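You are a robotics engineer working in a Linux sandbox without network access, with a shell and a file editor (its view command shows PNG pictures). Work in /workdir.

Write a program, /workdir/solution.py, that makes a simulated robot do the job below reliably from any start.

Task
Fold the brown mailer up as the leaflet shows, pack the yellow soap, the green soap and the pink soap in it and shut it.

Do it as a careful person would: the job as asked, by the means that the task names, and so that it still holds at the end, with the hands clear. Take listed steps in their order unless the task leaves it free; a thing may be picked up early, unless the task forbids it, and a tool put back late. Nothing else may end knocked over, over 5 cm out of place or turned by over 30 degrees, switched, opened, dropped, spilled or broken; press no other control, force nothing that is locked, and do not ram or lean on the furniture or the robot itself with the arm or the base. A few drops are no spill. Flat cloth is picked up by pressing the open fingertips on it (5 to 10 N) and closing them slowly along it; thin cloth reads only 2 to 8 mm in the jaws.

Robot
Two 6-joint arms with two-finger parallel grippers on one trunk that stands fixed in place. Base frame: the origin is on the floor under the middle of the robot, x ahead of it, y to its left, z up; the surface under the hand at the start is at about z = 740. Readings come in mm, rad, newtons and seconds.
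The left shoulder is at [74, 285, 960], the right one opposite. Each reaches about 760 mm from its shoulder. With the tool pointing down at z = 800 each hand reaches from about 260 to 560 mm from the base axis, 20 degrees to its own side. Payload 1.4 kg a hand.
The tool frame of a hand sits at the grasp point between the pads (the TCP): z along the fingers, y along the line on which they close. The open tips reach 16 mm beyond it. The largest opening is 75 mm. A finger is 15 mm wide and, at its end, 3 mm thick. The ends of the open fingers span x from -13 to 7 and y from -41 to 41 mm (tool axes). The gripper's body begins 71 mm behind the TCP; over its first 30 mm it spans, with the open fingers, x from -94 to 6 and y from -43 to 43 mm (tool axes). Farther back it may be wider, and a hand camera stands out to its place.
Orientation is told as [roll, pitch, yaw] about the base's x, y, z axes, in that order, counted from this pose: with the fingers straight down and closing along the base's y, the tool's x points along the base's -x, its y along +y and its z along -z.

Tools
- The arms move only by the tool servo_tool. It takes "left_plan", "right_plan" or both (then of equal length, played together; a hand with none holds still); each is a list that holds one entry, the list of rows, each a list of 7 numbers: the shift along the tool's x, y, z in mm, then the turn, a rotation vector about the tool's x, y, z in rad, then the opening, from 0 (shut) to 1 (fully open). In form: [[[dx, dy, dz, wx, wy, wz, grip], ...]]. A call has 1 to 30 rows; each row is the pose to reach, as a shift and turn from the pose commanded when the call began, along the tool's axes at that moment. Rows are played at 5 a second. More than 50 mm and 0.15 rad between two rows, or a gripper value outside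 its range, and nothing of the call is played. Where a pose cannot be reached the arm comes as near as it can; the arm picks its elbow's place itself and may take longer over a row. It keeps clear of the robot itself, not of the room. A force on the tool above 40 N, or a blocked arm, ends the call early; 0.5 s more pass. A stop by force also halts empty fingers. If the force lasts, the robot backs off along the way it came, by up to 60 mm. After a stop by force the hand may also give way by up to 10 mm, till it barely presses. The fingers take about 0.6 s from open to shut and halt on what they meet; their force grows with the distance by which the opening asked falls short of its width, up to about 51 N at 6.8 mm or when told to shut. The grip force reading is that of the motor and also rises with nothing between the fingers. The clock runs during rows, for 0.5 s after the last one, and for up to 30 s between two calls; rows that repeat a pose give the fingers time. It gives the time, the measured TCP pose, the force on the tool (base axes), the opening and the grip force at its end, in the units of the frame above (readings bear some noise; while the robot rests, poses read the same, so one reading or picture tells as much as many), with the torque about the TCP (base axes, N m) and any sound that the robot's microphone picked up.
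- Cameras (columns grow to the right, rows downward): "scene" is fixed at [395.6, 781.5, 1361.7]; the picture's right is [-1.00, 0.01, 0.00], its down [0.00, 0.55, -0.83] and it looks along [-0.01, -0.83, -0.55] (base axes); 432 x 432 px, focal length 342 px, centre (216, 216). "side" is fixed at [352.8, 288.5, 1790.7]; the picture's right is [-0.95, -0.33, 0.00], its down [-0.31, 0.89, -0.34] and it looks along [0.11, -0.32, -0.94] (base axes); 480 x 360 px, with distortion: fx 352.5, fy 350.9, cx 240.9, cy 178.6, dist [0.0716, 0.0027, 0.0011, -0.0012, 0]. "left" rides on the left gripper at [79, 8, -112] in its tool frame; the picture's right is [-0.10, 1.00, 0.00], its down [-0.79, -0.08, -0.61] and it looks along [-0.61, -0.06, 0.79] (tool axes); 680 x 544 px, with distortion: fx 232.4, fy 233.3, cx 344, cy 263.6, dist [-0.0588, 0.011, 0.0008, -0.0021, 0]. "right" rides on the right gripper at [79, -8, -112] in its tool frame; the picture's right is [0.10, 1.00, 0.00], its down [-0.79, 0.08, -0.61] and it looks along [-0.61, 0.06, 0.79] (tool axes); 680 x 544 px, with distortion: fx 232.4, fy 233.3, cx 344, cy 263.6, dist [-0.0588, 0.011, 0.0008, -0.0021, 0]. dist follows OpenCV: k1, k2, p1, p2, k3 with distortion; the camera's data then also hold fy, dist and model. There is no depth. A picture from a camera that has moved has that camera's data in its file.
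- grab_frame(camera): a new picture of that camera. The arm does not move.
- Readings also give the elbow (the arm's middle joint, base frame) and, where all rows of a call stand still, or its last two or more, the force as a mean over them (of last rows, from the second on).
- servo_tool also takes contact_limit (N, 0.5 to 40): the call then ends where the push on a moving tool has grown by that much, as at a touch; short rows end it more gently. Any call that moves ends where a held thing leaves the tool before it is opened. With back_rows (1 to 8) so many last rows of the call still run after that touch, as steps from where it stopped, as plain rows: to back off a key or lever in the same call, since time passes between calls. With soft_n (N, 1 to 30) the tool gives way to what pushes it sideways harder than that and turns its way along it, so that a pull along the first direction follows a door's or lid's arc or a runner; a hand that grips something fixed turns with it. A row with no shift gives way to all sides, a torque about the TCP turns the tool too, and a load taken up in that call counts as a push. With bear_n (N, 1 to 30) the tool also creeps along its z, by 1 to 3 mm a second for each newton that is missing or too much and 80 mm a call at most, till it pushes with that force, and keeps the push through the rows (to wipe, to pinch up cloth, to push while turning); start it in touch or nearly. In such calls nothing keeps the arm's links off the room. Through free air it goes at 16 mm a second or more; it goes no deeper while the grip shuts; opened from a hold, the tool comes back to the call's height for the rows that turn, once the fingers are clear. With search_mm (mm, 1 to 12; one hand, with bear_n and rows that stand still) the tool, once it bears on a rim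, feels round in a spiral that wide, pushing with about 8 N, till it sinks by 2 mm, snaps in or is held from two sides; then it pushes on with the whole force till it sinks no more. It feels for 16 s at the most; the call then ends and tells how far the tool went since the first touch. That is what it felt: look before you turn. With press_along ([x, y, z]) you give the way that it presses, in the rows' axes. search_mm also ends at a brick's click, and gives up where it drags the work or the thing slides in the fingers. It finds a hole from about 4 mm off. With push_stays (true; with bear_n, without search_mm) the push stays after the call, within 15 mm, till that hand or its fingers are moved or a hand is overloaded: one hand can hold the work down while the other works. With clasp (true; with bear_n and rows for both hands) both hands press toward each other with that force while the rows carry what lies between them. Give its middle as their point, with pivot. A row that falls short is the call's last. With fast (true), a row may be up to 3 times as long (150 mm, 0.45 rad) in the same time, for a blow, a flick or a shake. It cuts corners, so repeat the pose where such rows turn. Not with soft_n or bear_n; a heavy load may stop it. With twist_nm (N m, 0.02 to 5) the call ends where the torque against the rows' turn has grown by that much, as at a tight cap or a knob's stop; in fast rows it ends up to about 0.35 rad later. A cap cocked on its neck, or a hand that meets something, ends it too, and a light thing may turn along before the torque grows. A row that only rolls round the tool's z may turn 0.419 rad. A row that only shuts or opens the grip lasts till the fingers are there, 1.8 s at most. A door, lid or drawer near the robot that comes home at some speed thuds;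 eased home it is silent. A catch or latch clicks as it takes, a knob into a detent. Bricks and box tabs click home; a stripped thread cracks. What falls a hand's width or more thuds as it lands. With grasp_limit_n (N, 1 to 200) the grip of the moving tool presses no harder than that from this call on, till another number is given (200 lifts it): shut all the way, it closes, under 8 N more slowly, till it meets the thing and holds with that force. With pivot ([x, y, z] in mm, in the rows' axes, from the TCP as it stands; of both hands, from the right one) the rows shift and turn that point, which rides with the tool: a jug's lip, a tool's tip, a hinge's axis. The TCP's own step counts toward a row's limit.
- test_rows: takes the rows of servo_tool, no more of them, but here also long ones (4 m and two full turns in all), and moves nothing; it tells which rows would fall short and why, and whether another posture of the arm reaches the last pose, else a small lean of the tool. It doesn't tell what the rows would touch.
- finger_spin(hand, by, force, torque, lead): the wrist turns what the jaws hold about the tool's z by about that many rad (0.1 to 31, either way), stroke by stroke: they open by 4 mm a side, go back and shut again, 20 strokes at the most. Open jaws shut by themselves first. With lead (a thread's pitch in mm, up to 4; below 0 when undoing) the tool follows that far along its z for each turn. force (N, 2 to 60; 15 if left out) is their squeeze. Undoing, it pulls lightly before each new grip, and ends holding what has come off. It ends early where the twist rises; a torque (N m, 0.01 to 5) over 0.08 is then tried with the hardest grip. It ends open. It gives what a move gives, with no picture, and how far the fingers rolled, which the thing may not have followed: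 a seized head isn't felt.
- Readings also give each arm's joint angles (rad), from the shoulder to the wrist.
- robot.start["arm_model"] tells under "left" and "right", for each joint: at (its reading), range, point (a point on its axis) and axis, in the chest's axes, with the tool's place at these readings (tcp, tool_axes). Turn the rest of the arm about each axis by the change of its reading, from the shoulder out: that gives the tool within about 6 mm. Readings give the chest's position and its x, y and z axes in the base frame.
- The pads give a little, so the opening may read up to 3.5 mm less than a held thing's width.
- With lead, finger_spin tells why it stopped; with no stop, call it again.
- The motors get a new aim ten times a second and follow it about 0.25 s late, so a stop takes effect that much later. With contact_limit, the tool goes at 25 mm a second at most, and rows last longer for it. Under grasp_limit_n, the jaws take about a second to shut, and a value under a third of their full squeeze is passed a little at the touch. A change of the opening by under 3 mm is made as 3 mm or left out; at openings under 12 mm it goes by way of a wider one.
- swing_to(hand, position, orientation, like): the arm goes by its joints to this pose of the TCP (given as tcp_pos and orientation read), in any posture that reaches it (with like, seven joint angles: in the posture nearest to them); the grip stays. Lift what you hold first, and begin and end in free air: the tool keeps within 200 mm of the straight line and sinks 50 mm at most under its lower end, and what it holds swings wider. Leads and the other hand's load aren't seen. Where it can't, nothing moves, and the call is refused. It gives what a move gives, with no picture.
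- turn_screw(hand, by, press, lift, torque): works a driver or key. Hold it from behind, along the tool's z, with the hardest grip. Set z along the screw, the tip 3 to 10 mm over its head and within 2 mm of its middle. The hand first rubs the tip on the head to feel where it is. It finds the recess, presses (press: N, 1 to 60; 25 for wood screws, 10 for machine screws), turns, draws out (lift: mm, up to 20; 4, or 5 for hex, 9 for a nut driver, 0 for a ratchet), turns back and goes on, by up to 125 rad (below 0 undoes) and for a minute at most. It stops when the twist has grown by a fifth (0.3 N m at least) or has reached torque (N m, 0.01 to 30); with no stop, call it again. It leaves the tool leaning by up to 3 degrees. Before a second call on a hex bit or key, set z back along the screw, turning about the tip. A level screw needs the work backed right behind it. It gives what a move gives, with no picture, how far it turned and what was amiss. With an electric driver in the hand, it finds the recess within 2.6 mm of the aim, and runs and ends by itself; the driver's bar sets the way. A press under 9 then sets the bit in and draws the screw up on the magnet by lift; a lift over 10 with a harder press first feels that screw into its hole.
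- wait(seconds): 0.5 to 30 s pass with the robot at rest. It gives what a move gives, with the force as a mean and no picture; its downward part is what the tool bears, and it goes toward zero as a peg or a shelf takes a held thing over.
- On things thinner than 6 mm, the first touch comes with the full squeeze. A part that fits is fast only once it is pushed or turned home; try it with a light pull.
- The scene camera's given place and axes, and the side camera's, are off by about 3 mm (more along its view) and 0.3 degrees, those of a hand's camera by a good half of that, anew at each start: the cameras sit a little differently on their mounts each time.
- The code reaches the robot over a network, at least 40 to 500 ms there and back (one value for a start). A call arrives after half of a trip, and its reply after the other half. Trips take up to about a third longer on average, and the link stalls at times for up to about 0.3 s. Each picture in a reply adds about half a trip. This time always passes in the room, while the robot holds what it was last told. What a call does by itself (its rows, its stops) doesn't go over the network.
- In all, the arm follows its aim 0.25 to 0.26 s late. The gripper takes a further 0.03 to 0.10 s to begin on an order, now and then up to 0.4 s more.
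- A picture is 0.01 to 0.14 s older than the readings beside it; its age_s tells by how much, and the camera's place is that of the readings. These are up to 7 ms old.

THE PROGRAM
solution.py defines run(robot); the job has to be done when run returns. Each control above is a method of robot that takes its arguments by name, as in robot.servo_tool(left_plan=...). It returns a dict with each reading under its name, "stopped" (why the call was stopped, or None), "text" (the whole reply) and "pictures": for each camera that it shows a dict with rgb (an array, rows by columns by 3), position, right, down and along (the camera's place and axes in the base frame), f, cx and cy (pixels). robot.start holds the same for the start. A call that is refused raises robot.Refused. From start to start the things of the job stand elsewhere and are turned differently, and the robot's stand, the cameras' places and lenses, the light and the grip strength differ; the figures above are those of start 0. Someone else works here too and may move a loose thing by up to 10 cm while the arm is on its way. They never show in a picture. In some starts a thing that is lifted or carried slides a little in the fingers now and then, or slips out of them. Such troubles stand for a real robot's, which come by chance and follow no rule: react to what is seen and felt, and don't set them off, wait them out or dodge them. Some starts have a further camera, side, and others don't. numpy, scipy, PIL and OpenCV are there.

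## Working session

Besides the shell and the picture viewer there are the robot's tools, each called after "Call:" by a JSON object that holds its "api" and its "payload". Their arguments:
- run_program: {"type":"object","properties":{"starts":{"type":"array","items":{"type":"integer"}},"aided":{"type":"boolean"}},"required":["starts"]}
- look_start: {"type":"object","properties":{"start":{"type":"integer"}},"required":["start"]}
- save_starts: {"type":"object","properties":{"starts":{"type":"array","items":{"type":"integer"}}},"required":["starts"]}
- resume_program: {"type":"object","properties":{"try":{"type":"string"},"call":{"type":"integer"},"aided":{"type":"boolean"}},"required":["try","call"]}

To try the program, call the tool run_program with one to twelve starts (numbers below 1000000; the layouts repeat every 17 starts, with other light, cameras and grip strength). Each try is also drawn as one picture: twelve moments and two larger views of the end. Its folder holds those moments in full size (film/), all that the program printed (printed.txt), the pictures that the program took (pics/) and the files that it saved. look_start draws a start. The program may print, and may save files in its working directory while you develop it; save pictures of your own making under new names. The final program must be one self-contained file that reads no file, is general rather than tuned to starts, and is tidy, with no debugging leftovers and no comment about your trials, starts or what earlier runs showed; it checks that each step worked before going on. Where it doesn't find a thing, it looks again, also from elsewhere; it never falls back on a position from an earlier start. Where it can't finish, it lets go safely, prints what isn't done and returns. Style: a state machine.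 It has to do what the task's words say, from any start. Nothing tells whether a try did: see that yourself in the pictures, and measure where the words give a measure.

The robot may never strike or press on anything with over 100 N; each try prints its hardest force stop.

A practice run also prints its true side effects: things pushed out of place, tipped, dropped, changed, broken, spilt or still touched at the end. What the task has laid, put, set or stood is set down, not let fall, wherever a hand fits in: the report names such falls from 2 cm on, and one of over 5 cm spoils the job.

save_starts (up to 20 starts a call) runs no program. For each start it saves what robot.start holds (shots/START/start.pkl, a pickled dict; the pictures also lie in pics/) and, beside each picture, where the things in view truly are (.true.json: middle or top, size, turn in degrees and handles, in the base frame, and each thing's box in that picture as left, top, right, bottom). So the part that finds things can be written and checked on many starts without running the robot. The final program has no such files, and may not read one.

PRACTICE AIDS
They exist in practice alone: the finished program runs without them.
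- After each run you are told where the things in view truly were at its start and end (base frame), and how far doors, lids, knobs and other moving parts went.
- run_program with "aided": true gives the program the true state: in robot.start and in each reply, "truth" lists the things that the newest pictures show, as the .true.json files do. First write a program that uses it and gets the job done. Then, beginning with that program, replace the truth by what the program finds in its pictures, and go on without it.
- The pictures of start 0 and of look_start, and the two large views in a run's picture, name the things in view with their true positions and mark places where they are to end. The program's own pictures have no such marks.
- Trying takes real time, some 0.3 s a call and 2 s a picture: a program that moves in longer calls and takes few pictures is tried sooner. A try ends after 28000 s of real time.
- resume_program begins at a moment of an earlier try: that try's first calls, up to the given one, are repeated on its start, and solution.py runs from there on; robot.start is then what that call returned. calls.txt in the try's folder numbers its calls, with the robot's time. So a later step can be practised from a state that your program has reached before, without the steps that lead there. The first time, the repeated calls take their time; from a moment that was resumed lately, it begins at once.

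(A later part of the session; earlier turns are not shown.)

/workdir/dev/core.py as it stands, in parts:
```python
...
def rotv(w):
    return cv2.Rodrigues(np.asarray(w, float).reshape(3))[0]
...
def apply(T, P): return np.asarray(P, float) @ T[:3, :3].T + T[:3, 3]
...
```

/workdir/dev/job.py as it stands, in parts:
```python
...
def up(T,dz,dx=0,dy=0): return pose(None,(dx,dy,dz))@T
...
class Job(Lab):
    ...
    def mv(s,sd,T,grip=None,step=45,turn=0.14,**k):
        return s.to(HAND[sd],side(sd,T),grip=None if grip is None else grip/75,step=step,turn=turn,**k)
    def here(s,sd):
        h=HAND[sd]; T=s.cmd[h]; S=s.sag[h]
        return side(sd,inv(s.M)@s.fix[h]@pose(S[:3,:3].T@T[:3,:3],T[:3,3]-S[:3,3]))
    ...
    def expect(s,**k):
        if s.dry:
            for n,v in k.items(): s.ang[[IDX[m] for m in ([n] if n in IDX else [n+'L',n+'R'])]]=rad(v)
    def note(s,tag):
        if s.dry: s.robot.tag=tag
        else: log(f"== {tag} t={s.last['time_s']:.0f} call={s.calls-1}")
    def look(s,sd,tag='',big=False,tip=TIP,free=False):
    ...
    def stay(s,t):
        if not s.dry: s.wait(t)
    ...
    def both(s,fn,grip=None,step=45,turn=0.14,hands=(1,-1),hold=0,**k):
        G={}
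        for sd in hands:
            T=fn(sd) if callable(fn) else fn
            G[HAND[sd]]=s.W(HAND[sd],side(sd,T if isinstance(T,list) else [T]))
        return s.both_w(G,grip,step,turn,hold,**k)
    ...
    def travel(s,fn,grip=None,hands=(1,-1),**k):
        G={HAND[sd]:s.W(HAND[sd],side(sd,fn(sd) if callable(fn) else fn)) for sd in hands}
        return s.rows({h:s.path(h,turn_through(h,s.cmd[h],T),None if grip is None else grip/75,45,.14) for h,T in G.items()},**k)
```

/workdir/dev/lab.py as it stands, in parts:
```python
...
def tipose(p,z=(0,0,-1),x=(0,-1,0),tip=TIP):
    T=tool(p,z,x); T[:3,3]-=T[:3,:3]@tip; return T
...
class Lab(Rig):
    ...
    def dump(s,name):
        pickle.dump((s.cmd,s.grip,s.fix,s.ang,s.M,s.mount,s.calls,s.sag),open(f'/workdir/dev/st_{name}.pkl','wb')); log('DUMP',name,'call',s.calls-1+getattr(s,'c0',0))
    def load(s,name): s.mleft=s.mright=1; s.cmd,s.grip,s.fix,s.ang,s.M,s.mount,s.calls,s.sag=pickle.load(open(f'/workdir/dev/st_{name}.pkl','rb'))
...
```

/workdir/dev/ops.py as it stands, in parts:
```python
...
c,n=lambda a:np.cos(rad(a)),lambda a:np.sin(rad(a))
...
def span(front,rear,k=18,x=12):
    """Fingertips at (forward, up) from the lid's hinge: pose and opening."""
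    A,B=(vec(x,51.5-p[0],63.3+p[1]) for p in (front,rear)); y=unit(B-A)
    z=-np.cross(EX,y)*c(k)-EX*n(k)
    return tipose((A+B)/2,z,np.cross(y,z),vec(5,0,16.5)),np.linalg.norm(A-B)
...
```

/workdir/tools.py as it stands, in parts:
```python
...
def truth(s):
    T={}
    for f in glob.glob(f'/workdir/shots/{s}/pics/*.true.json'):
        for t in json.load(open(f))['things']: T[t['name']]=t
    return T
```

```bash
cd /workdir/dev; cat track.py see.py dbg.py exp.py dry.py t5.py show.py last.sh lid.sh
```

```text
from model import *
from scipy.ndimage import gaussian_filter1d
NH = len(NAMES)

class View:
    """A picture, with the grippers masked out; fix is the world-frame correction of the camera's pose."""
    def __init__(s, cam, hands, own=None, fix=None):
        s.cam, s.own = cam, own
        s.img = cv2.GaussianBlur(cam.rgb.astype(np.float32), (0, 0), 0.6)
        s.fix = np.eye(4) if fix is None else fix.copy()
        s.centre = hands[own][0][:3, 3] if own else cam.p
        block = np.zeros(cam.rgb.shape[:2], np.uint8)
        for h, (T, width, fix_h) in hands.items():
            parts = hand_parts(width)
            layer = np.zeros_like(block)
            for part in (parts[:-1] if h == own else parts):
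                P = apply(T if h == own else inv(s.fix) @ fix_h @ T, part)
                P = P[(P - cam.p) @ cam.R[:, 2] > 5]
                if len(P) > 2:
                    cv2.fillConvexPoly(layer, cv2.convexHull(np.clip(cam.project(P), -2000, 3000).astype(np.int32)), 1)
            block |= cv2.dilate(layer, np.ones((5, 5), np.uint8))
        s.block = block
    def eye(s): return apply(s.fix, s.cam.p)
    def project(s, P): return s.cam.project(apply(inv(s.fix), P))
    def colours(s, uv):
        uv = uv.astype(np.float32)
        return (cv2.remap(s.img, uv[..., 0], uv[..., 1], cv2.INTER_LINEAR, borderMode=cv2.BORDER_REPLICATE),
                cv2.remap(s.block, uv[..., 0], uv[..., 1], cv2.INTER_NEAREST, borderMode=cv2.BORDER_CONSTANT, borderValue=1))

def rim(view, F):
    """The cut edges that the camera should see: sample numbers, places on the near face, picture places and normals."""
    k = np.nonzero(RIM_HINGE == 0)[0]
    eye = view.eye(); G = F[RIM_PANEL[k]]
    P = np.einsum('nij,nj->ni', G[:, :3, :3], RIM_P[k]) + G[:, :3, 3]
    out = np.einsum('nij,nj->ni', G[:, :3, :3], RIM_OUT[k]); nz = G[:, :3, 2]
    sight = eye - P; dist = np.linalg.norm(sight, axis=1); sight /= dist[:, None]
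    face = (nz * sight).sum(1)
    P = P + nz * (HALF * np.sign(face))[:, None]
    hits = cast(F, eye, P); hits[RIM_PANEL[k], np.arange(len(k))] = np.inf
    uv = view.project(P)
    tg = view.project(P + np.cross(nz, out)) - uv
    scale = np.linalg.norm(tg, axis=1)
    n = np.c_[tg[:, 1], -tg[:, 0]] / np.maximum(scale, 1e-6)[:, None]
    n *= np.sign(((view.project(P + out) - uv) * n).sum(1))[:, None]
    H, W = view.block.shape
    ahead = -sight @ (view.fix[:3, :3] @ view.cam.R[:, 2])
    ok = (hits.min(0) > 1 - 1.0 / dist) & (np.abs(face) > 0.12) & (ahead > 0.4) & (scale > 0.12)
    ok &= (uv[:, 0] > 3) & (uv[:, 0] < W - 4) & (uv[:, 1] > 3) & (uv[:, 1] < H - 4)
    beyond = cast(F, eye, P + 5 * out); beyond[RIM_PANEL[k], np.arange(len(k))] = np.inf
    on_card = np.isfinite(beyond.min(0)) | (RIM_PANEL[k] == 0)
    cut_seen = (out * sight).sum(1) * view.cam.f[0] / dist * 2 * HALF > 0.8
    return k[ok], P[ok], uv[ok], n[ok], on_card[ok], cut_seen[ok], scale[ok]

def find_edges(view, F, reach):
    k, P, uv, n, on_card, cut_seen, scale = rim(view, F)
    if len(k) == 0: return None
    s = np.arange(-reach - 4, reach + 4.01, 0.5)
    line = uv[:, None] + n[:, None] * s[None, :, None]
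    tg = np.c_[-n[:, 1], n[:, 0]][:, None] * np.clip(scale, 0.6, 2)[:, None, None]
    C, blocked = view.colours(line)
    C = (C + view.colours(line + tg)[0] + view.colours(line - tg)[0]) / 3
    inside, outside = C[:, 3:-13], C[:, 13:-3]
    warm = lambda c: (c[..., 0] - c[..., 2]) / (c[..., 0] + c[..., 2] + 20)
    level = np.maximum(inside[..., 0], outside[..., 0]) + 25
    drop = -2 * gaussian_filter1d(C[..., 0] - 0.35 * C[..., 2], 1.2, axis=1, order=1)[:, 8:-8] / level
    is_card = np.clip((warm(inside) - 0.03) / 0.08, 0, 1)
    to_mat = np.clip((0.02 - np.minimum(warm(outside), warm(C[:, 16:]))) / 0.08, 0, 1)
    score = np.where(on_card[:, None], np.where(cut_seen[:, None], drop, np.abs(drop) * 0.7), np.maximum(drop, 0) * (0.4 + 1.6 * to_mat)) * is_card
    free = cv2.dilate(blocked, np.ones((1, 9), np.uint8))[:, 8:-8] == 0
    s = s[8:-8]
    peak = np.zeros_like(free); peak[:, 1:-1] = (score[:, 1:-1] >= score[:, :-2]) & (score[:, 1:-1] > score[:, 2:])
    score = np.where(free & peak & (score > 0.02), np.sqrt(np.clip(score / 0.15, 0, 1)), 0)
    best = np.argsort(-score, axis=1)[:, :4]
    return dict(k=k, P=P, uv=uv, n=n, off=s[best], w=np.take_along_axis(score, best, 1), seen=free[:, len(s) // 2])

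def shift(x, centre): return pose(rotv(x[3:]), centre + x[:3] - rotv(x[3:]) @ centre)

def fit(views, T, ang, box_sd, ang_sd, cam_sd, reaches=(16, 10, 6, 4, 3)):
    """Fits the box's pose, its hinges and the cameras to the edges; each sd is that of the prior (0: fixed)."""
    sd = np.r_[box_sd, ang_sd, np.concatenate(cam_sd)].astype(float)
    free = sd > 0
    x = np.zeros(len(sd)); T0, ang0, fix0 = T.copy(), np.array(ang, float), [v.fix.copy() for v in views]
    for reach in reaches:
        F = frames(T, ang)
        axes = np.einsum('kij,kj->ki', F[:, :3, :3], AXIS); piv = np.einsum('kij,kj->ki', F[:, :3, :3], PIVOT) + F[:, :3, 3]
        Js, offs, ws, found = [], [], [], []
        for i, v in enumerate(views):
            e = find_edges(v, F, reach); found.append(e)
            if e is None: continue
            P, n = e['P'], e['n']
            g = np.stack([((v.project(P + 0.1 * a) - e['uv']) * n).sum(1) * 10 for a in np.eye(3)], 1)
            J = np.zeros((len(P), len(sd)))
            J[:, :3], J[:, 3:6] = g, np.cross(P - T[:3, 3], g)
            J[:, 6:6 + NH] = np.einsum('nki,ki->nk', np.cross(P[:, None] - piv, g[:, None]), axes) * MOVES[RIM_PANEL[e['k']]]
            c = 6 + NH + 6 * i
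            J[:, c:c + 3], J[:, c + 3:c + 6] = -g, -np.cross(P - apply(v.fix, v.centre), g)
            Js.append(J); offs.append(e['off']); ws.append(e['w'])
        if not Js: break
        J, off, w = np.vstack(Js)[:, free], np.vstack(offs), np.vstack(ws)
        d = np.zeros(free.sum()); prior = 1 / sd[free] ** 2
        for width in np.geomspace(reach * 0.7, max(0.8, reach * 0.2), 6):
            r = off - (J @ d)[:, None]
            like = w * np.exp(-0.5 * (r / width) ** 2)
            share = like / (like.sum(1, keepdims=True) + 0.15) * w
            tot = share.sum(1); aim = (share * off).sum(1) / (tot + 1e-9)
            wt = tot / (4 * max(1.0, width / 2) ** 2)
            Hs = (J * wt[:, None]).T @ J + np.diag(prior)
            d = np.linalg.solve(Hs, J.T @ (wt * aim) - prior * x[free])
        x[free] += d
        T = shift(x[:6], T0[:3, 3]) @ T0; ang = ang0 + x[6:6 + NH]
        for i, v in enumerate(views):
            v.fix = shift(x[6 + NH + 6 * i:][:6], apply(fix0[i], v.centre)) @ fix0[i]
    post = np.zeros(len(sd))
    if Js: post[free] = np.sqrt(np.diag(np.linalg.inv(Hs)))
    F = frames(T, ang); hit, seen = np.zeros((len(views), NH)), np.zeros((len(views), NH))
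    for i, v in enumerate(views):
        e = find_edges(v, F, 3)
        if e is None: continue
        good = (e['w'] * (np.abs(e['off']) <= 1.5)).max(1)
        np.add.at(hit[i], RIM_PANEL[e['k']], good * e['seen']); np.add.at(seen[i], RIM_PANEL[e['k']], e['seen'])
    return dict(T=T, ang=ang, sd=post, hit=hit, seen=seen, x=x)

def nominal_mount(h):
    s = 1 if h == 'left' else -1
    U, _, V = np.linalg.svd(np.array([[-0.0977 * s, -0.787, -0.6092], [0.9952, -0.0771 * s, -0.0598 * s], [0, -0.6122, 0.7907]]))
    return pose(U @ V, (79, 8 * s, -112))

def find_mount(h, cam, width):
    """Where the hand camera sits on its gripper, from the outline of the open fingers; and the share of it seen."""
    zo, zi = np.arange(12, -45, -4.0), np.arange(10, -22, -4.0)
    yo = np.interp(-zo, [-12, 8, 12, 44], [2.88, 6.45, 7.25, 20.66])
    xi = vec(-9.2, -12.9, -16.3, -19.1, -21.7, -24.1, -26.5, -29.4)
    P, D, G = [], [], []
    for s in (-1, 1):
        y = s * width / 2 - 0.2
        for z, t, dt in zip(zo, yo, np.gradient(yo, zo)): P.append((6.8, y + s * t, z)); D.append((0, s, 0)); G.append((0, s * dt, 1))
        for z, x in zip(zi, xi): P.append((x, y, z)); D.append((-1, 0, 0)); G.append((0.8, 0, 1))
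        for _ in range(2): P.append((6.3, y + s * 1.1, 15.4)); D.append((0, 0, 1)); G.append((0, 1, 0))
    P, D, G = np.array(P), np.array(D), np.array(G)
    N = nominal_mount(h); cam = cam.placed(N); img = cam.rgb.astype(np.float32).sum(2); x = np.zeros(3)
    for reach in (7, 4, 2):
        cam.p = N[:3, 3] + x
        uv = cam.project(P); t = cam.project(P + 0.5 * G) - uv
        n = np.c_[t[:, 1], -t[:, 0]] / np.linalg.norm(t, axis=1)[:, None]
        n *= np.sign(((cam.project(P + 0.1 * D) - uv) * n).sum(1))[:, None]
        s = np.arange(-reach - 2, reach + 2.01, 0.1)
        L = (uv[:, None] + n[:, None] * s[None, :, None]).astype(np.float32)
        rise = gaussian_filter1d(cv2.remap(img, L[..., 0], L[..., 1], cv2.INTER_LINEAR), 7, axis=1, order=1)[:, 20:-20] * 10
        off, w = s[20:-20][rise.argmax(1)], np.clip(rise.max(1) / 40, 0, 1) ** 2
        J = -np.stack([((cam.project(P + 0.1 * a) - uv) * n).sum(1) * 10 for a in np.eye(3)], 1)
        d = np.zeros(3)
        for soft in (3, 2, 1, 0.5, 0.5):
            ww = w / (1 + ((off - J @ d) / soft) ** 2)
            d = np.linalg.solve((J * ww[:, None]).T @ J + 0.02 * np.eye(3), J.T @ (ww * off) - 0.02 * x)
        x += d
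    return pose(N[:3, :3], N[:3, 3] + x), ww.mean()
from track import *
from scipy.optimize import least_squares
TABLE = 740.0
SOAP = vec(42, 64, 17)
HUES = {'yellow': (34, 75), 'green': (95, 172), 'pink': (305, 368)}

def tints(rgb):
    """Per pixel: how blue it is (the mat is above 0), its hue and its saturation."""
    c = cv2.GaussianBlur(rgb.astype(np.float32), (0, 0), 0.7)
    hsv = cv2.cvtColor(c / 255, cv2.COLOR_RGB2HSV)
    total = c[..., 0] + c[..., 2] + 12
    blue = np.minimum(c[..., 2] - c[..., 0] - 0.07 * total, 2 * (c[..., 2] - c[..., 1]) + 0.06 * total) / total
    return blue, hsv[..., 0], hsv[..., 1] * (hsv[..., 2] > 0.1)

def find_blank(views):
    """The flat blank's pose from any pictures of the table, and how well it fits (1 at best)."""
    cell = 4.0
    gx, gy = np.meshgrid(np.arange(-100, 1000, cell), np.arange(-600, 600, cell), indexing='ij')
    P = np.stack([gx, gy, np.full(gx.shape, TABLE + 2)], -1)
    card, mat = np.zeros(gx.shape, np.float32), np.zeros(gx.shape, np.float32)
    for v in views:
        blue, hue, sat = tints(v.cam.rgb)
        uv = v.project(P).astype(np.float32)
        ahead = (P - v.eye()) @ v.cam.R[:, 2] > 0.45 * np.linalg.norm(P - v.eye(), axis=-1)
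        top = lambda m: cv2.remap((m & (v.block == 0)).astype(np.float32), uv[..., 0], uv[..., 1], cv2.INTER_LINEAR) * ahead
        card += top((hue > 15) & (hue < 62) & (sat > 0.2)); mat += top(blue > 0)
    total = np.maximum(card + mat, 1)
    card, mat = card / total, mat / total
    r = np.arange(-78, 79) * cell
    Q = np.stack([*np.meshgrid(r, r, indexing='ij'), np.zeros((len(r), len(r)))], -1)
    best = (-1, None)
    for yaw in rad(np.arange(0, 360, 4)):
        inside = (panel_at(Q @ rotv(EZ * yaw)) != 255).astype(np.float32)
        ring = cv2.dilate(inside, np.ones((9, 9))) - inside
        score = cv2.filter2D(card - 2 * mat, -1, inside / inside.sum(), borderType=cv2.BORDER_CONSTANT)
        score += cv2.filter2D(mat - card, -1, ring / ring.sum(), borderType=cv2.BORDER_CONSTANT)
        i = np.unravel_index(score.argmax(), score.shape)
        if score[i] / 2 > best[0]: best = (score[i] / 2, pose(rotv(EZ * yaw), (gx[i], gy[i], TABLE + HALF)))
    return best[1], float(best[0])

SOAP_CORNERS = np.array([(x, y, z) for x in (-0.5, 0.5) for y in (-0.5, 0.5) for z in (0, 1)]) * SOAP

def fit_soap(view, outline, loose):
    """The soap's pose (origin under its middle) that fits these outline points, and the misfit in mm."""
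    rays = view.cam.rays(outline); flat = (rays @ view.cam.R)[:, :2]
    on_top = apply(view.fix, view.cam.on_plane(outline, TABLE + 10))
    middle = (on_top.max(0) + on_top.min(0)) / 2
    far = np.linalg.norm(middle - view.eye())
    to_cam = inv(view.fix @ pose(view.cam.R, view.cam.p))
    place = lambda x: pose(rotv(vec(*x[4:], 0) * 0.02) @ rotv(EZ * x[2]), (x[0], x[1], TABLE + x[3] * 6))
    def misfit(x):
        C = apply(to_cam @ place(x), SOAP_CORNERS)
        E = ConvexHull(C[:, :2] / C[:, 2:]).equations
        return np.r_[(flat @ E[:, :2].T + E[:, 2]).max(1) * far, x[3:] * (2 if loose else 40)]
    fits = [least_squares(misfit, [*middle[:2], a, 0, 0, 0], loss='soft_l1', x_scale=[1, 1, .03, .2, .5, .5], max_nfev=25) for a in (0, 1.05, 2.1)]
    best = min(fits, key=lambda f: f.cost)
    return place(best.x), float(np.percentile(np.abs(best.fun[:-3]), 80))

def find_soaps(view, names=HUES):
    """Soaps that lie free on the mat: colour -> (pose, misfit in mm)."""
    blue, hue, sat = tints(view.cam.rgb)
    thing = cv2.morphologyEx(((blue <= 0) & (view.block == 0)).astype(np.uint8), cv2.MORPH_OPEN, np.ones((3, 3), np.uint8))
    count, label, stats, centres = cv2.connectedComponentsWithStats(thing, connectivity=4)
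    hidden = cv2.dilate(np.pad(view.block[1:-1, 1:-1], 1, constant_values=1), np.ones((5, 5), np.uint8))
    found = {}
    for i in range(1, count):
        if stats[i, 4] < 30: continue
        ray = view.fix[:3, :3] @ unit(view.cam.rays(centres[i])[0])
        if ray[2] > -0.25: continue
        depth = (TABLE + 10 - view.eye()[2]) / ray[2] * (ray @ view.fix[:3, :3] @ view.cam.R[:, 2])
        area = stats[i, 4] * (depth / view.cam.f[0]) ** 2
        if not 900 < area < 9000: continue
        blob = label == i; h = hue[blob & (sat > 0.3)]
        share = {n: ((h - HUES[n][0]) % 360 < HUES[n][1] - HUES[n][0]).sum() / stats[i, 4] for n in HUES}
        name = max(share, key=lambda n: share[n] * (0.3 if n == 'yellow' else 1))
        if share[name] < 0.1 or name not in names: continue
        rim = max(cv2.findContours(blob.astype(np.uint8), cv2.RETR_EXTERNAL, cv2.CHAIN_APPROX_NONE)[0], key=len)[:, 0]
        free = rim[hidden[rim[:, 1], rim[:, 0]] == 0]
        if len(free) < 0.6 * len(rim): continue
        T, misfit = fit_soap(view, free[::max(1, len(free) // 80)].astype(float), view.own is not None)
        if misfit < 1.5 + depth / 250 and misfit < found.get(name, (0, 99))[1]: found[name] = (T, misfit)
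    return found
from track import *
from PIL import Image
import pickle
TN={'front wall':'front','back wall':'back','lid':'lid','tuck flap':'tuck'}
for s,k in (('left','L'),('right','R')):
    for a,b in (('front ear','fear'),('back ear','bear'),('lid wing','wing'),('outer wall','outer'),('wall top','top'),('inner wall','inner')): TN[s+' '+a]=b+k
def log(*a):
    with open('log.txt','a') as f: print(*a,file=f)
np.set_printoptions(precision=1,suppress=True,linewidth=200)
def true_state(truth,ang=None):
    ang=np.zeros(NH) if ang is None else ang.copy()
    for n,t in truth.items():
        if n in TN: ang[IDX[TN[n]]]=rad(t['now'])
    m=truth.get('brown mailer')
    T=None if m is None else pose(rotv(EZ*rad(m['yaw'])),m['centre'][:2]+[741.5 if m["centre"][2]<743 else m["centre"][2]])
    return T,ang
def tstr(truth):
    m=truth.get('brown mailer')
    return (f"box({m['centre'][0]:.0f},{m['centre'][1]:.0f},{m['centre'][2]:.0f},{m['yaw']:.0f}) tilt={m['tilt']} " if m else '')+' '.join(f"{TN[n]}={t['now']:.0f}" for n,t in sorted(truth.items(),key=lambda a:IDX.get(TN.get(a[0]),0)) if n in TN)
def astr(ang): return ' '.join(f'{n}={deg(a):.0f}' for n,a in zip(NAMES[1:],ang[1:]))
def overlay(v,T,ang,z=2):
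    im=cv2.resize((255*(v.cam.rgb/255.)**.8).astype(np.uint8),None,fx=z,fy=z,interpolation=cv2.INTER_CUBIC)
    e=find_edges(v,frames(T,ang),3)
    if e is not None:
        good=(e['w']*(np.abs(e['off'])<=1.5)).max(1)
        for p,g,s in zip(e['uv'],good,e['seen']):
            if s: cv2.circle(im,tuple(np.round((p+.5)*z-.5).astype(int).tolist()),1,(0,255,0) if g>0.3 else (255,0,0),-1)
    return im
def imsave(p,i): Image.fromarray(i).save(p)
from ops import *
def body(s):
    wingsin(s); s.dump('s'); tuckin(s); s.dump('t')
def run(robot):
    s=Job(robot); s.load('r'); body(s)
from plan import *
import dbg,lab,job,collections
class Fake:
    dry=True
    class Refused(Exception): pass
    def __init__(s,M):
        s.T={'left':tool([273,30,985]),'right':tool([338,-204,953])}; s.w={h:75 for h in SIDES}; s.M=M; s.t=0; s.tag=''; s.rep=collections.OrderedDict(); s.start=s.reply(); s.frames=[]; s.n=0
    def reply(s):
        r=dict(text='',stopped=None,time_s=s.t)
        for h in SIDES: r.update({h+'_tcp_pos':s.T[h][:3,3],h+'_orientation':to_rpy(s.T[h][:3,:3]),h+'_gripper_width':s.w[h],h+'_wrist_force':np.zeros(3),h+'_grip_force':0})
        return r
    def wait(s,seconds): s.t+=seconds; return s.reply()
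    def servo_tool(s,left_plan=None,right_plan=None,**k):
        P={h:p[0] for h,p in (('left',left_plan),('right',right_plan)) if p}; T0=dict(s.T); n=len(next(iter(P.values()))); s.n+=1
        worst={}
        for i in range(n):
            for h,p in P.items(): s.T[h]=T0[h]@pose(rotv(p[i][3:6]),p[i][:3]); s.w[h]=p[i][6]*75
            if i%2 and i<n-1: continue
            M=s.job.M
            for h in P:
                r=gaps(h,inv(M)@s.T[h],s.w[h],s.job.ang,M,tipfree=1); o='left' if h=='right' else 'right'
                vals=dict(marg=r['margin'],plate=r['body'],low=r['low'],other=balls_gap(r['B'],arm_balls(o,s.T[o],s.w[o])),**dict(zip(NAMES,r['per'])))
                for k_,v in vals.items(): worst[k_]=min(worst.get(k_,999),v)
        s.rep[(s.n,s.tag,''.join(h[0] for h in P))]=worst; s.t+=n*.2+.7
        s.frames.append((s.n,s.job.ang.copy(),[(inv(s.job.M)@s.T[h],s.w[h]) for h in SIDES]))
        return s.reply()
def dry(fn,Ms,lim=4,only=None):
    lab.log=job.log=lambda *a:None
    reps=[]
    for M in Ms:
        f=Fake(M); g=job.Job(f); g.M=M; fn(g); reps.append(f.rep)
    for key in reps[0]:
        if only and key[1] not in only: continue
        out=[]
        for k in reps[0][key]:
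            v=[r[key][k] for r in reps if key in r]
            if min(v)<(8 if k in('marg','plate','low','other') else lim): out.append(f"{k}:{[round(x) for x in v] if k in ('marg','plate','other') else round(min(v))}")
        if out: print(*key,' '.join(out))
    print('time',f.t,'calls',f.n)
    return f
from dry import *
import exp,sys
def fn(g):
    g.pic=g.dump=lambda *a:None
    if len(sys.argv)>1:
        g.load(sys.argv[1]); g.fix={h:np.eye(4) for h in SIDES}; g.sag={h:np.eye(4) for h in SIDES}; g.robot.T=dict(g.cmd); g.robot.w={h:g.grip[h]*75 for h in SIDES}
    exp.body(g)
dry(fn,[BM(371,-9,-105)])
import sys; sys.path.insert(0,'/workdir')
from tools import *
a=sys.argv[1:]
d=sorted(glob.glob('/workdir/runs/*'))[-1]
if a and a[0].startswith('r'): d=glob.glob(f'/workdir/runs/{a.pop(0)[1:]}*')[0]
fs=sorted(glob.glob(d+'/v*.png'))
if a: fs=[fs[int(i)] for i in a]
ims=[load(f) for f in fs]
ims=[i[:400,40:640] if i.shape[0]==544 else (i[16:416] if i.shape[0]==432 else i) for i in ims]
for f,i in zip(fs,ims): cv2.putText(i,f[-7:-4],(4,16),0,.6,(255,255,0),2)
save('/workdir/tmp/m.png',montage(ims,min(3,len(ims))))
#!/bin/bash
d=$(ls -d /workdir/runs/* | tail -1); echo $d; cat $d/log.txt; tail -n 12 $d/printed.txt
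/workdir/dev/last.sh | sed -E 's/(front|back|.ear.|outer.|top.|inner.)=[-0-9]+ ?//g' | cut -c1-220
```

```bash
cd /workdir; dev/lid.sh; cat dev/plan.py; ls runs/075_start0 runs/075_start0/film; ls tmp | head -80
```

```text
/workdir/runs/075_start0
== wingsin t=430 call=335
v00 beside r [111.   25.1 157.2] F [ 1.4  4.4 -0.7] w66 hit0.55 d 10.5 sag [12.   5.   5.7] box(418,-47,741,-85) tuck=59 wingL=63 wingR=62 
v01 beside l [110.4  32.5 157.7] F [-0.   0.7  1.3] w66 hit0.54 d 9.2 sag [ 4.3 -0.2  3.4] box(418,-47,741,-85) tuck=59 wingL=63 wingR=62 
v02 in r [ 70.1  33.3 153.7] F [ 1.4  2.  -1.2] w63 hit0.63 d 1.6 sag [8.3 3.6 4.6] box(418,-47,741,-85) tuck=59 wingL=98 wingR=100 
v03 in l [ 68.6  31.4 150.6] F [-1.7 -3.6  0.1] w63 hit0.64 d 4.3 sag [1.8 1.1 0.3] box(418,-47,741,-85) tuck=59 wingL=98 wingR=100 
v04 42 r [ 67.6 -28.9 110.3] F [ 1.8  3.6 -0.5] w52 hit0.47 d 3.2 box(425,-46,741,-84) tuck=76 wingL=100 wingR=103 
v05 42 l [ 68.  -30.8 109.8] F [-1.6  0.9  1.2] w53 hit0.43 d 3.8 box(425,-46,741,-84) tuck=76 wingL=100 wingR=103 
DUMP s call 346
== tuckin t=443 call=346
v06 above r [ 10.2 -35.3 157.1] F [ 0.9 -2.5 -1.1] w74 hit0.83 d 4.4 sag [ 4.4 -0.4 -0.7] box(426,-47,741,-84) lid=40 tuck=74 wingL=100 wingR=88 
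v07 [124.  53.  51.  63.] r [ 17.7 -38.  120.6] F [ 0.2 -0.3  2. ] w74 hit0.85 d 1.9 box(426,-47,741,-84) lid=40 tuck=74 wingL=100 wingR=88 
   want [ 13.8 -35.1 120.8]
v08 [112  30  39  38] r [ 14.7 -14.4 102.6] F [ 2.6 -2.5  5.3] w74 hit0.78 d 2.1 box(426,-46,741,-85) lid=33 tuck=90 wingL=98 wingR=87 
   want [ 16.7 -22.3  96.5]
   > stopped in row 1 (right hand): the held thing left the tool; the commanded pose is now the measured one
v09 [100  22  28  27] r [15.5 -6.  99.4] F [1.4 0.4 1.8] w72 hit0.70 d 1.5 box(426,-46,741,-85) lid=30 tuck=99 wingL=86 wingR=86 
   want [ 14.5 -10.5 100.1]
   > stopped in row 3 (right hand): the force on the tool changed by as much as was asked; the commanded pose now lies on the row's line, as far along as the tool got
v10 [93 18 24 20] r [15.   4.6 93.9] F [0.9 2.2 4.4] w69 hit0.58 d 7.1 box(426,-45,748,-86) tilt=7 lid=32 tuck=102 wingL=86 wingR=86 
   want [14.  -0.  94.5]
v11 [92 13 23 14] r [14.  16.  72.7] F [ 6.2 -1.4 20.6] w69 hit0.69 d 6.9 box(431,-44,763,-86) tilt=25 lid=55 tuck=102 wingL=88 wingR=88 
   want [ 14.8 -13.1  57.8]
from lab import *
import functools
def _grid():
    g=np.stack(np.meshgrid(np.arange(-240,240,3.),np.arange(-120,276,3.)),-1).reshape(-1,2); g=np.c_[g,np.zeros(len(g))]
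    k=panel_at(g); ok=k!=255
    return np.vstack([g[ok],RIM_P]),np.r_[k[ok],RIM_PANEL]
GP,GK=_grid()
@functools.lru_cache(200)
def planes(w): return [np.unique(ConvexHull(p).equations.round(4),axis=0) for p in hand_parts(w)[:-1]+[np.array([(a,b,c) for a in (-20,75) for b in (-7,7) for c in (-126,-112)],float)]]
def angs(**k):
    a=np.zeros(NH)
    for n,v in k.items():
        for m in ([n] if n in IDX else [n+'L',n+'R']): a[IDX[m]]=rad(v)
    return a
def card_points(ang):
    F=frames(np.eye(4),ang); G=F[GK]
    return np.einsum('nij,nj->ni',G[:,:3,:3],GP)+G[:,:3,3]
def gaps(h,T,w,ang,M,tipfree=0):
    """clearance per panel of hand+arm at box-frame pose T; table; plate; joint margin"""
    P=card_points(ang); Q=apply(inv(T),P); w=round(w)
    d=np.min([(Q@e[:,:3].T+e[:,3]).max(1) for e in planes(w)[(1 if tipfree else 0):4]+planes(w)[(5 if tipfree else 4):]],0)
    B=arm_balls(h,M@T,w); q,m=arm_ik(h,M@T)
    low=min(apply(T,p)[:,2].min() for i,p in enumerate(hand_parts(w)[:-1]) if i not in (0,4))+1.5
    if B is not None:
        b=B[[1,15,16,17,18,19,20,21]].copy(); b[:,:3]=apply(inv(M),b[:,:3])
        d=np.minimum(d,(np.linalg.norm(P[:,None]-b[:,:3],axis=2)-b[:,3]).min(1))
        low=min(low,(b[:,2]-b[:,3]).min()+1.5)
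    per=np.full(NH,999.); np.minimum.at(per,GK,d-1.5)
    return dict(per=per,low=low,body=body_gap(B),margin=deg(m),B=B,q=q)
def tell(tag,h,T,w,ang,Ms,other=None,lim=12):
    rs=[gaps(h,T,w,ang,M) for M in Ms]
    per=np.min([r['per'] for r in rs],0)
    o='' if other is None else ' other '+str([round(balls_gap(r['B'],arm_balls('left' if h=='right' else 'right',M@other[0],other[1]))) for r,M in zip(rs,Ms)])
    print(tag,'marg',[round(r['margin']) for r in rs],'plate',round(min(r['body'] for r in rs)),'low',round(min(r['low'] for r in rs)),o,' '.join(f'{n}:{v:.0f}' for n,v in zip(NAMES,per) if v<lim))
def BM(x,y,yaw=-90): return pose(rotv(EZ*rad(yaw)),(x,y,741.5))
def draw(ang,hands,eye=(250,-450,420),at=(0,0,60),f=800,size=(520,420),M=None):
    eye=vec(*eye); al=unit(vec(*at)-eye); r=unit(np.cross(al,EZ)); c=Cam(dict(position=eye,right=r,down=np.cross(al,r),along=al,f=f,cx=size[0]/2,cy=size[1]/2))
    img=np.full((size[1],size[0],3),(90,130,170),np.uint8); zb=np.full(img.shape[:2],1e9)
    uu,vv=np.meshgrid(np.arange(size[0]),np.arange(size[1])); D=np.stack([(uu-c.c[0])/f,(vv-c.c[1])/f,np.ones(uu.shape)],-1)@c.R.T
    def poly(P,col):
        n=np.cross(P[1]-P[0],P[2]-P[0]); 
        if np.linalg.norm(n)<1e-6: return
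        n=unit(n); m=np.zeros(zb.shape,np.uint8); cv2.fillPoly(m,[c.project(P).round().astype(np.int32)],1); k=m>0
        z=((P[0]-eye)@n)/(D[k]@n+1e-9); ok=z<zb[k]; idx=tuple(a[ok] for a in np.nonzero(k))
        zb[idx]=z[ok]; img[idx]=np.array(col)*(0.55+0.45*abs(n@unit((.3,-.5,.8))))
    for G,p in zip(frames(np.eye(4),ang),POLY): poly(apply(G,p),(235,185,130))
    for T,w in hands:
        for p in hand_parts(w):
            for s in ConvexHull(p).simplices: poly(apply(T,p[s]),(110,110,115))
    return img
def show(ims,cols=3):
    import sys; sys.path.insert(0,'/workdir'); import tools; tools.save('/workdir/tmp/m.png',tools.montage(ims,min(cols,len(ims))))
runs/075_start0:
calls.txt
d00.pkl
d01.pkl
d02.pkl
d03.pkl
d04.pkl
d05.pkl
d06.pkl
d07.pkl
d08.pkl
d09.pkl
d10.pkl
d11.pkl
film
film.png
log.txt
pics
printed.txt
rec.pkl
solution.py
v00.png
v01.png
v02.png
v03.png
v04.png
v05.png
v06.png
v07.png
v08.png
v09.png
v10.png
v11.png

runs/075_start0/film:
00_430s.png
01_430s.png
02_430s.png
03_430s.png
04_430s.png
05_430s.png
06_454s.png
07_454s.png
08_454s.png
09_454s.png
10_461s.png
11_461s.png
m.png
m2.png
rect.pkl
```

View /workdir/start0/pics/000_scene.png

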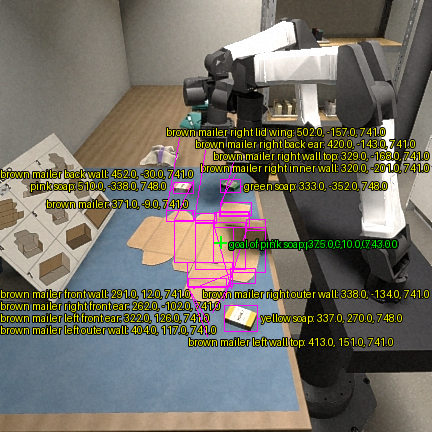

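View /workdir/runs/075_start0/film.png

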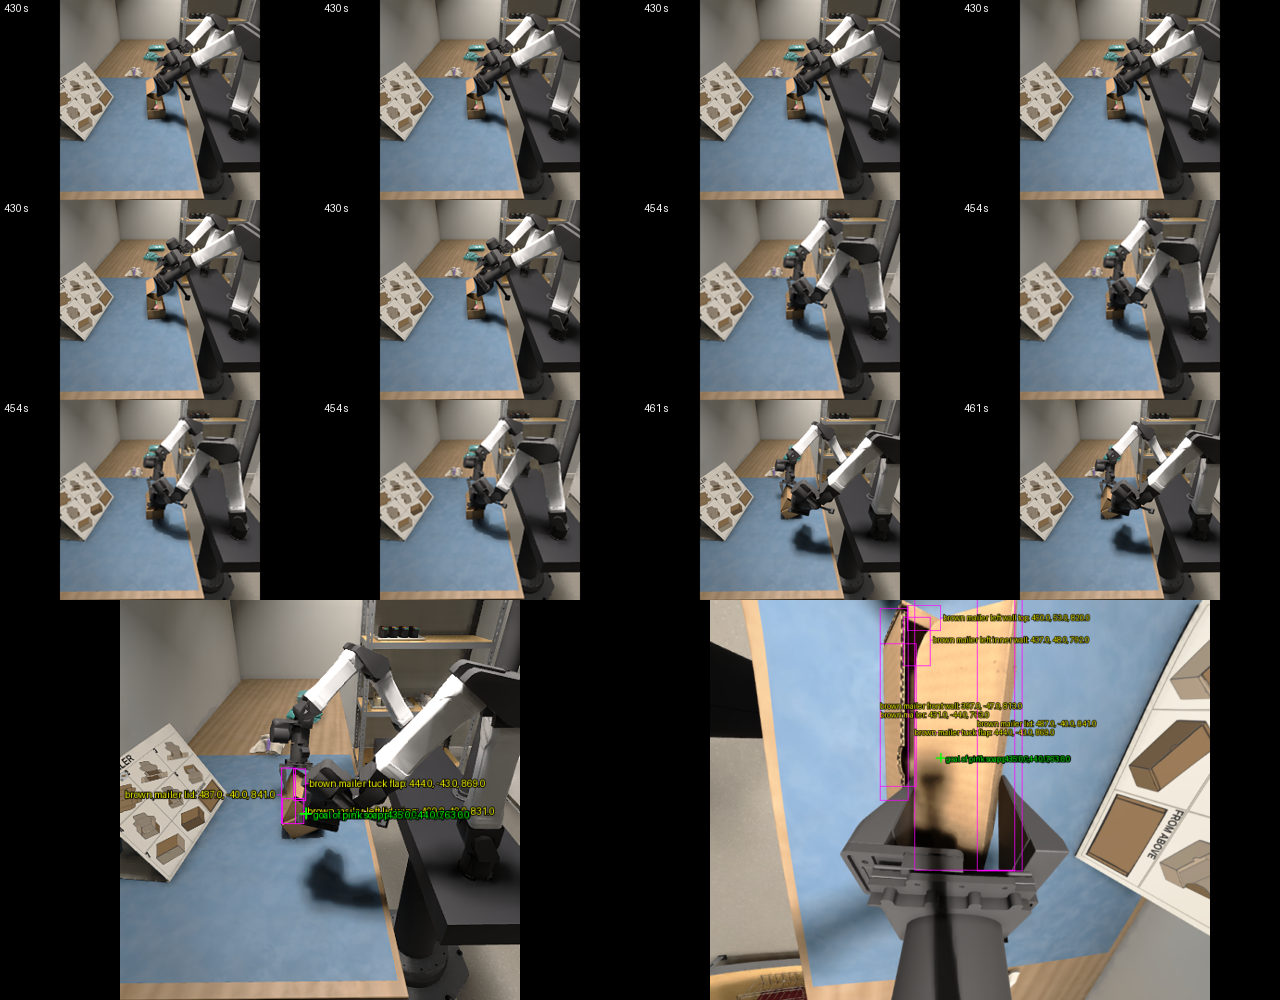

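```bash
cd /workdir/dev; for r in 065 066 067 068; do echo "--- $r"; sed -E 's/(front|back|.ear.|outer.|top.|inner.)=[-0-9]+ ?//g' ../runs/${r}_start0/log.txt | grep -v "^v.*\(beside\|above\)" | cut -c1-190 | tail -14; done
cat >> ops.py <<'EOF'
def poke(p,t,k=15,x=0):
    """Shut fingertips at (forward, up) from the lid's hinge, pointing back by t and inward by k."""
    Rm=rotv(EX*rad(t))@rotv(EY*rad(k))
    return tipose(vec(x,51.5-p[0],63.3+p[1]),Rm@-EZ,Rm@EX,vec(4,0,17.5))
def onlid(phi,r,off=1.5): return vec(r*n(phi)-off*c(phi),r*c(phi)+off*n(phi))
def ontuck(phi,tau,l,off=1.5): return onlid(phi,99.3,0)+onlid(phi+tau,l,off)
def presslid(s,sd=1,to=78):
    s.note('presslid')
    def go(rows,**k):
        C=[span(ontuck(p,66,16,3+dz),onlid(p,68,1.5+dz),k=22,x=15) for p,dz in rows]
        return s.both([T for T,o in C],grip=[o for T,o in C],hands=(sd,),**k)
    s.mv(sd,[up(s.here(sd),14,18),up(s.here(sd),45,40)],grip=45); s.travel(up(span(ontuck(42,66,16),onlid(42,68),k=22,x=15)[0],30),45,hands=(sd,)); s.look(sd,'above',True,free=True)
    go([(40,0),(46,0)],step=10); s.expect(lid=46); s.look(sd,'holds',free=True)
    s.mv(-sd,[up(s.here(-sd),10,20),up(s.here(-sd),50,110)])
    go([(p,0) for p in np.linspace(52,to,5)],step=10); s.expect(lid=to); s.look(sd,'pressed',free=True); s.stay(3)
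    go([(p,0) for p in (65,55,45)]+[(42,20)],step=15); s.expect(lid=45); s.look(sd,'off',free=True)
def backstop(s,sd=-1):
    s.note('backstop'); B=lambda f,h: poke((f,h),5,22)
    s.mv(-sd,poke((150,100),35,15,30),grip=0)
    s.travel(up(B(-22,45),0,60),0,hands=(sd,)); s.mv(sd,B(-22,15)); s.look(sd,'above',True,free=True)
    s.mv(sd,[B(-18,-18),B(-10,-18)],step=15); s.look(sd,'behind',free=True)
def tuckpush(s,sd=1):
    s.note('tuckpush'); phi,tau=deg(s.ang[[IDX['lid'],IDX['tuck']]])
    P=lambda p,a,l=40,off=2.5: poke(ontuck(p,a,l,off),38,12)
    s.mv(sd,P(phi,tau,off=22),grip=0); s.look(sd,'above',True,free=True)
    for p,a in ((phi,tau+5),(phi,80),(phi,92),(phi,103),(phi,112),(50,114),(56,113),(62,111)):
        s.mv(sd,P(p,a),step=8,contact_limit=20); s.expect(lid=p,tuck=a); s.look(sd,f'{p:.0f},{a:.0f}',free=True); s.dry or log('      want',apply(P(p,a),TIP))
        if not s.dry and s.truth['brown mailer']['tilt']>8: raise SystemExit
    s.look(-sd,'left')
    s.mv(sd,poke((125,35),38,12)); s.look(sd,'off',free=True); s.pic('scene')
def home(s,sd=1):
    s.note('home'); P=lambda p,dz=0: poke(onlid(p,80)+(0,dz),15,12)
    s.mv(sd,[poke((120,75),30,12),P(60,18)]); s.look(sd,'above',free=True)
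    s.mv(sd,[P(p) for p in (60,70,80,90)]+[P(90,-8)],step=8,contact_limit=20,hold=2); s.expect(lid=90,tuck=90); s.look(sd,'down')
    s.mv(sd,[P(90,10),P(90,60)],step=15); s.look(sd,'off',free=True); s.stay(10); s.look(sd,'later'); s.pic('scene')
EOF
cat > exp.py <<'EOF'
from ops import *
def body(s):
    presslid(s); s.dump('t'); backstop(s); s.dump('u'); tuckpush(s); s.dump('v'); home(s)
def run(robot):
    s=Job(robot); s.load('s'); body(s)
EOF
python3 t5.py s
```

```text
--- 065
== tuckfold t=311 call=252
v01 lid held l [ 69.6  21.6 106.9] F [-1.8 -1.6  3.7] w2 hit0.41 d 3.2 box(407,-6,742,-88) lid=32 wingL=-3 
v03 65 r [ 11.5 -31.1 130.6] F [ 1.4 -3.1 12.4] w66 hit0.56 d 2.4 box(410,-5,745,-89) tilt=2 lid=36 tuck=64 wingL=-3 
v04 110 r [ 16.4 -17.3 109.8] F [-0.5 -1.4  6.9] w66 hit0.56 d 3.1 box(426,1,747,-84) tilt=3 lid=38 tuck=101 wingL=-4 
v05 straddle r [ 14.1 -11.  100.9] F [ 2.7 -6.2 12.5] w41 hit0.52 d 3.1 box(441,8,749,-80) tilt=4 lid=41 tuck=124 wingL=-6 wingR=-2 
v06 pinched r [ 17.4  -2.7 101.7] F [  4.9 -12.1   7.2] w24 hit0.46 d 3.7 box(453,15,750,-76) tilt=5 lid=42 tuck=142 wingL=-7 wingR=-3 
v07 off r [ -2.1  -8.4 143.4] F [ 1.1 -3.3 -1.3] w70 hit0.50 d 5.3 sag [-7.8 -2.3 -2.9] box(437,5,750,-80) tilt=5 lid=39 tuck=84 wingL=-4 wingR=-1 
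  unreachable right [169.3  13.4 198.5] (array([ 0.1,  1. ,  0.5,  1.6,  1. , -0.1]), -0.11061781080516853)
   > right hand out of reach, approached as far as the arm can: row 13 (row 13: joint 4 at its end (1 is at the shoulder); short by 7.0 mm and 0.07 rad)
v09 back l [60.5 79.4 95.7] F [-0.6 -3.5  1.7] w2 hit0.07 d 0.8 box(424,10,774,-82) tilt=29 lid=17 tuck=84 wingL=-1 wingR=-1 
v10 off l [123.3  19.1 135.5] F [ 1.4 -2.8 -0.3] w30 hit0.50 d 9.7 sag [-13.7   1.2   4.2] box(461,15,741,-117) lid=18 tuck=81 wingL=-1 wingR=-1 
DUMP m call 279
--- 066
{'yellow soap': (array([-278.6,  -58.2,    6.5]), -115.0, 0), 'green soap': (array([ 331.7, -125.4,    6.5]), -123.0, 0), 'pink soap': (array([339. ,  48.8,   6.5]), -106.0, 0)}
== pink t=348 call=278
w 41.5 [ 0.5  0.3 -1.7]
v09 over r [10.3 -9.8 77.2] F [ 3.5 -4.4 -0.2] w42 hit0.47 d 4.2 sag [ 5.7  2.9 -0.8] box(427,4,741,-81) wingL=-1 
v10 down r [1.5 0.8 3.2] F [ 1.1 -0.6  3.7] w42 hit0.31 d 3.6 box(428,5,741,-81) lid=-1 wingL=-1 
v11 up r [ -4.3 -21.3 112.3] F [ 0.4  0.8 -1.8] w50 hit0.53 d 4.6 sag [-4.9 -5.8  0.2] box(429,5,741,-82) lid=-1 wingL=-1 
{'yellow soap': (array([-270. ,  -52.9,    6.5]), -115.0, 0), 'green soap': (array([ 337.6, -141.4,    6.5]), -123.0, 0), 'pink soap': (array([0.8, 5.9, 9.5]), -83.0, 0)}
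DUMP m call 292
v14 holds l [97.6 -2.5 34.6] F [-1.4 -2.1  7.9] w9 hit0.33 d 1.3 box(431,3,743,-81) tilt=1 lid=-1 wingL=-1 
== tuckturn t=374 call=297
v16 gripped r [ 44.2  47.6 183.9] F [ 0.4  0.3 -0.4] w2 hit0.50 d 2.2 box(431,3,743,-81) tilt=1 lid=2 tuck=-3 wingL=-1 
v17 turned r [ 42.   77.4 157.3] F [ 5.5 -1.3  4.9] w2 hit0.63 d 5.7 box(431,5,742,-81) lid=-20 tuck=107 wingL=-1 
v18 off r [ 96.7  -9.3 199.8] F [-0.8  2.2 -1.5] w30 hit0.49 d 5.3 sag [-6.1  0.5 -4.4] box(434,6,742,-81) lid=-6 tuck=59 wingL=-1 
DUMP n call 310
--- 067
v03 low r [ 81.2  81.8 156.2] F [ 0.8 -4.2  0.1] w65 hit0.73 d 3.4 sag [0. 0. 0.] box(415,-1,741,-89) lid=-7 tuck=58 wingL=-1 
v04 low l [ 92.   92.8 144.8] F [-2.4 -5.6 -1.5] w65 hit0.62 d 2.8 sag [-13.5  -9.6 -27.8] box(415,-1,741,-89) lid=-7 tuck=58 wingL=-1 
  unreachable left 0 [467.9  73.7 849.9]
  unreachable left 1 [462.3  73.7 850.1]
v05 folded r [ 70.4  80.8 117.6] F [-1.4  5.7 -0.1] w41 hit0.73 d 2.9 box(375,-3,741,-89) lid=-4 tuck=58 wingL=1 wingR=2 
v06 folded l [ 67.4  80.7 110.1] F [ 2.2  7.2 -1.3] w42 hit0.95 d 3.2 box(375,-3,741,-89) lid=-4 tuck=58 wingL=1 wingR=2 
v08 30 r [ 69.  103.9 100. ] F [-0.4  3.1 -0.8] w41 hit0.61 d 0.6 box(314,-2,741,-89) lid=7 tuck=66 wingL=2 wingR=2 
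v09 30 l [ 67.1 106.9  88.4] F [ 0.9  3.  -0.1] w42 hit0.00 d 0.0 box(314,-2,741,-89) lid=6 tuck=67 wingL=2 wingR=2 
v10 down r [ 69.4 100.5  81.5] F [-1.2  3.1 -1.3] w45 hit0.29 d 0.6 box(308,-1,741,-90) lid=22 tuck=95 wingL=2 wingR=1 
v11 down l [ 64.3 104.5  72. ] F [-1.   1.7  3.2] w45 hit0.00 d 0.0 box(308,-1,741,-90) lid=22 tuck=96 wingL=2 wingR=1 
   > left hand out of reach, approached as far as the arm can: row 6 (row 6: the arm would meet the robot's body; short by 5.0 mm and 0.017 rad)
v13 off r [160.9  14.8 137.2] F [ 0.4 -2.8 -0.2] w55 hit0.18 d 1.0 sag [-17.3  -6.4  34.6] box(234,16,742,-84) tilt=13 lid=14 tuck=61 wingL=2 wingR=1 
v14 off l [133.2   5.9 137.1] F [-1.4 -2.7 -0.3] w54 hit0.06 d 1.7 sag [-1.3 -3.6  6.5] box(234,16,742,-84) tilt=14 lid=14 tuck=61 wingL=2 wingR=1 
DUMP p call 338
--- 068
== shut t=405 call=317
v01 15 r [  0.5   9.1 154.1] F [-2.5  2.5  6.2] w40 hit0.70 d 1.4 box(415,-1,741,-89) lid=10 tuck=95 wingL=-1 
v02 45 r [  3.3 -23.6  92.4] F [ 1.1 -2.5  7. ] w34 hit0.13 d 6.3 box(422,-1,765,-89) tilt=27 lid=76 tuck=62 wingL=-18 wingR=-19 
v04 65 r [  5.2 -58.3  86.2] F [ 0.  -0.1  4.4] w42 hit0.83 d 7.0 box(459,-4,742,-101) lid=72 tuck=57 wingL=-14 wingR=-12 
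v06 90 r [ -3.9 -45.6  61.5] F [-0.6  0.8  7.6] w60 hit0.87 d 1.3 box(469,-4,742,-105) lid=85 tuck=54 wingL=-22 
v07 off r [ -2.3 -50.4 147. ] F [-0.5 -1.2 -1.5] w60 hit0.71 d 4.8 sag [-4.6 -2.7  2.5] box(466,-2,742,-105) lid=46 tuck=58 wingL=-8 wingR=-8 
v08 later r [  2.2 -52.9 149. ] F [-4.2  2.4  0.2] w60 hit0.74 d 2.2 box(466,-2,742,-105) lid=46 tuck=58 wingL=-8 wingR=-8 
2 presslid r marg:[-5] tuck:-8
3 presslid r marg:[-6] lid:-9 tuck:-11 wingR:-12
5 presslid r lid:-12 tuck:-9 wingR:-11
6 presslid r marg:[1]
7 backstop r marg:[-57]
10 backstop l lid:3
21 home r other:[-41]
22 home r other:[-47] lid:-10 tuck:-8
23 home r other:[-37]
time 41.1 calls 23
```

```bash
cd /workdir/dev; python3 - <<'EOF'
import re
t=open('ops.py').read()
a=t.index('def presslid'); b=t.index('def backstop')
t=t[:a]+'''def presslid(s,sd=1,to=78):
    s.note('presslid'); s.expect(lid=42); P=lambda p,dz=0: poke(onlid(p,84)+(0,dz),10,18,15)
    s.mv(sd,[up(s.here(sd),14,10,-8),up(s.here(sd),30,10,-25)]); s.travel(P(42,35),0,hands=(sd,)); s.look(sd,'above',True,free=True)
    s.mv(sd,[P(40),P(48)],step=10); s.expect(lid=48); s.look(sd,'holds',free=True)
    s.mv(-sd,[up(s.here(-sd),10,20),up(s.here(-sd),40,110,-20)])
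    s.mv(sd,[P(p) for p in np.linspace(52,to,5)],step=10); s.expect(lid=to); s.look(sd,'pressed',free=True); s.stay(3)
    s.mv(sd,[P(p) for p in (65,55,45)]+[P(42,25)],step=15); s.expect(lid=45); s.look(sd,'off',free=True)
'''+t[b:]
t=t.replace("s.mv(-sd,poke((150,100),35,15,30),grip=0)","s.mv(-sd,poke((130,90),25,15,30),grip=0)")
t=t.replace("s.mv(sd,[poke((120,75),30,12),P(60,18)])","s.mv(-sd,[up(s.here(-sd),10,0,15),up(s.here(-sd),70,20,15),up(s.here(-sd),80,150,-40)]); s.mv(sd,[poke((120,75),30,12),P(60,18)])")
open('ops.py','w').write(t)
EOF
python3 t5.py s
```

```text
5 presslid r lid:-1 tuck:-6
10 backstop l lid:3
22 home r other:[7]
23 home r other:[7] lid:-10 tuck:-8
time 37.2 calls 24
```

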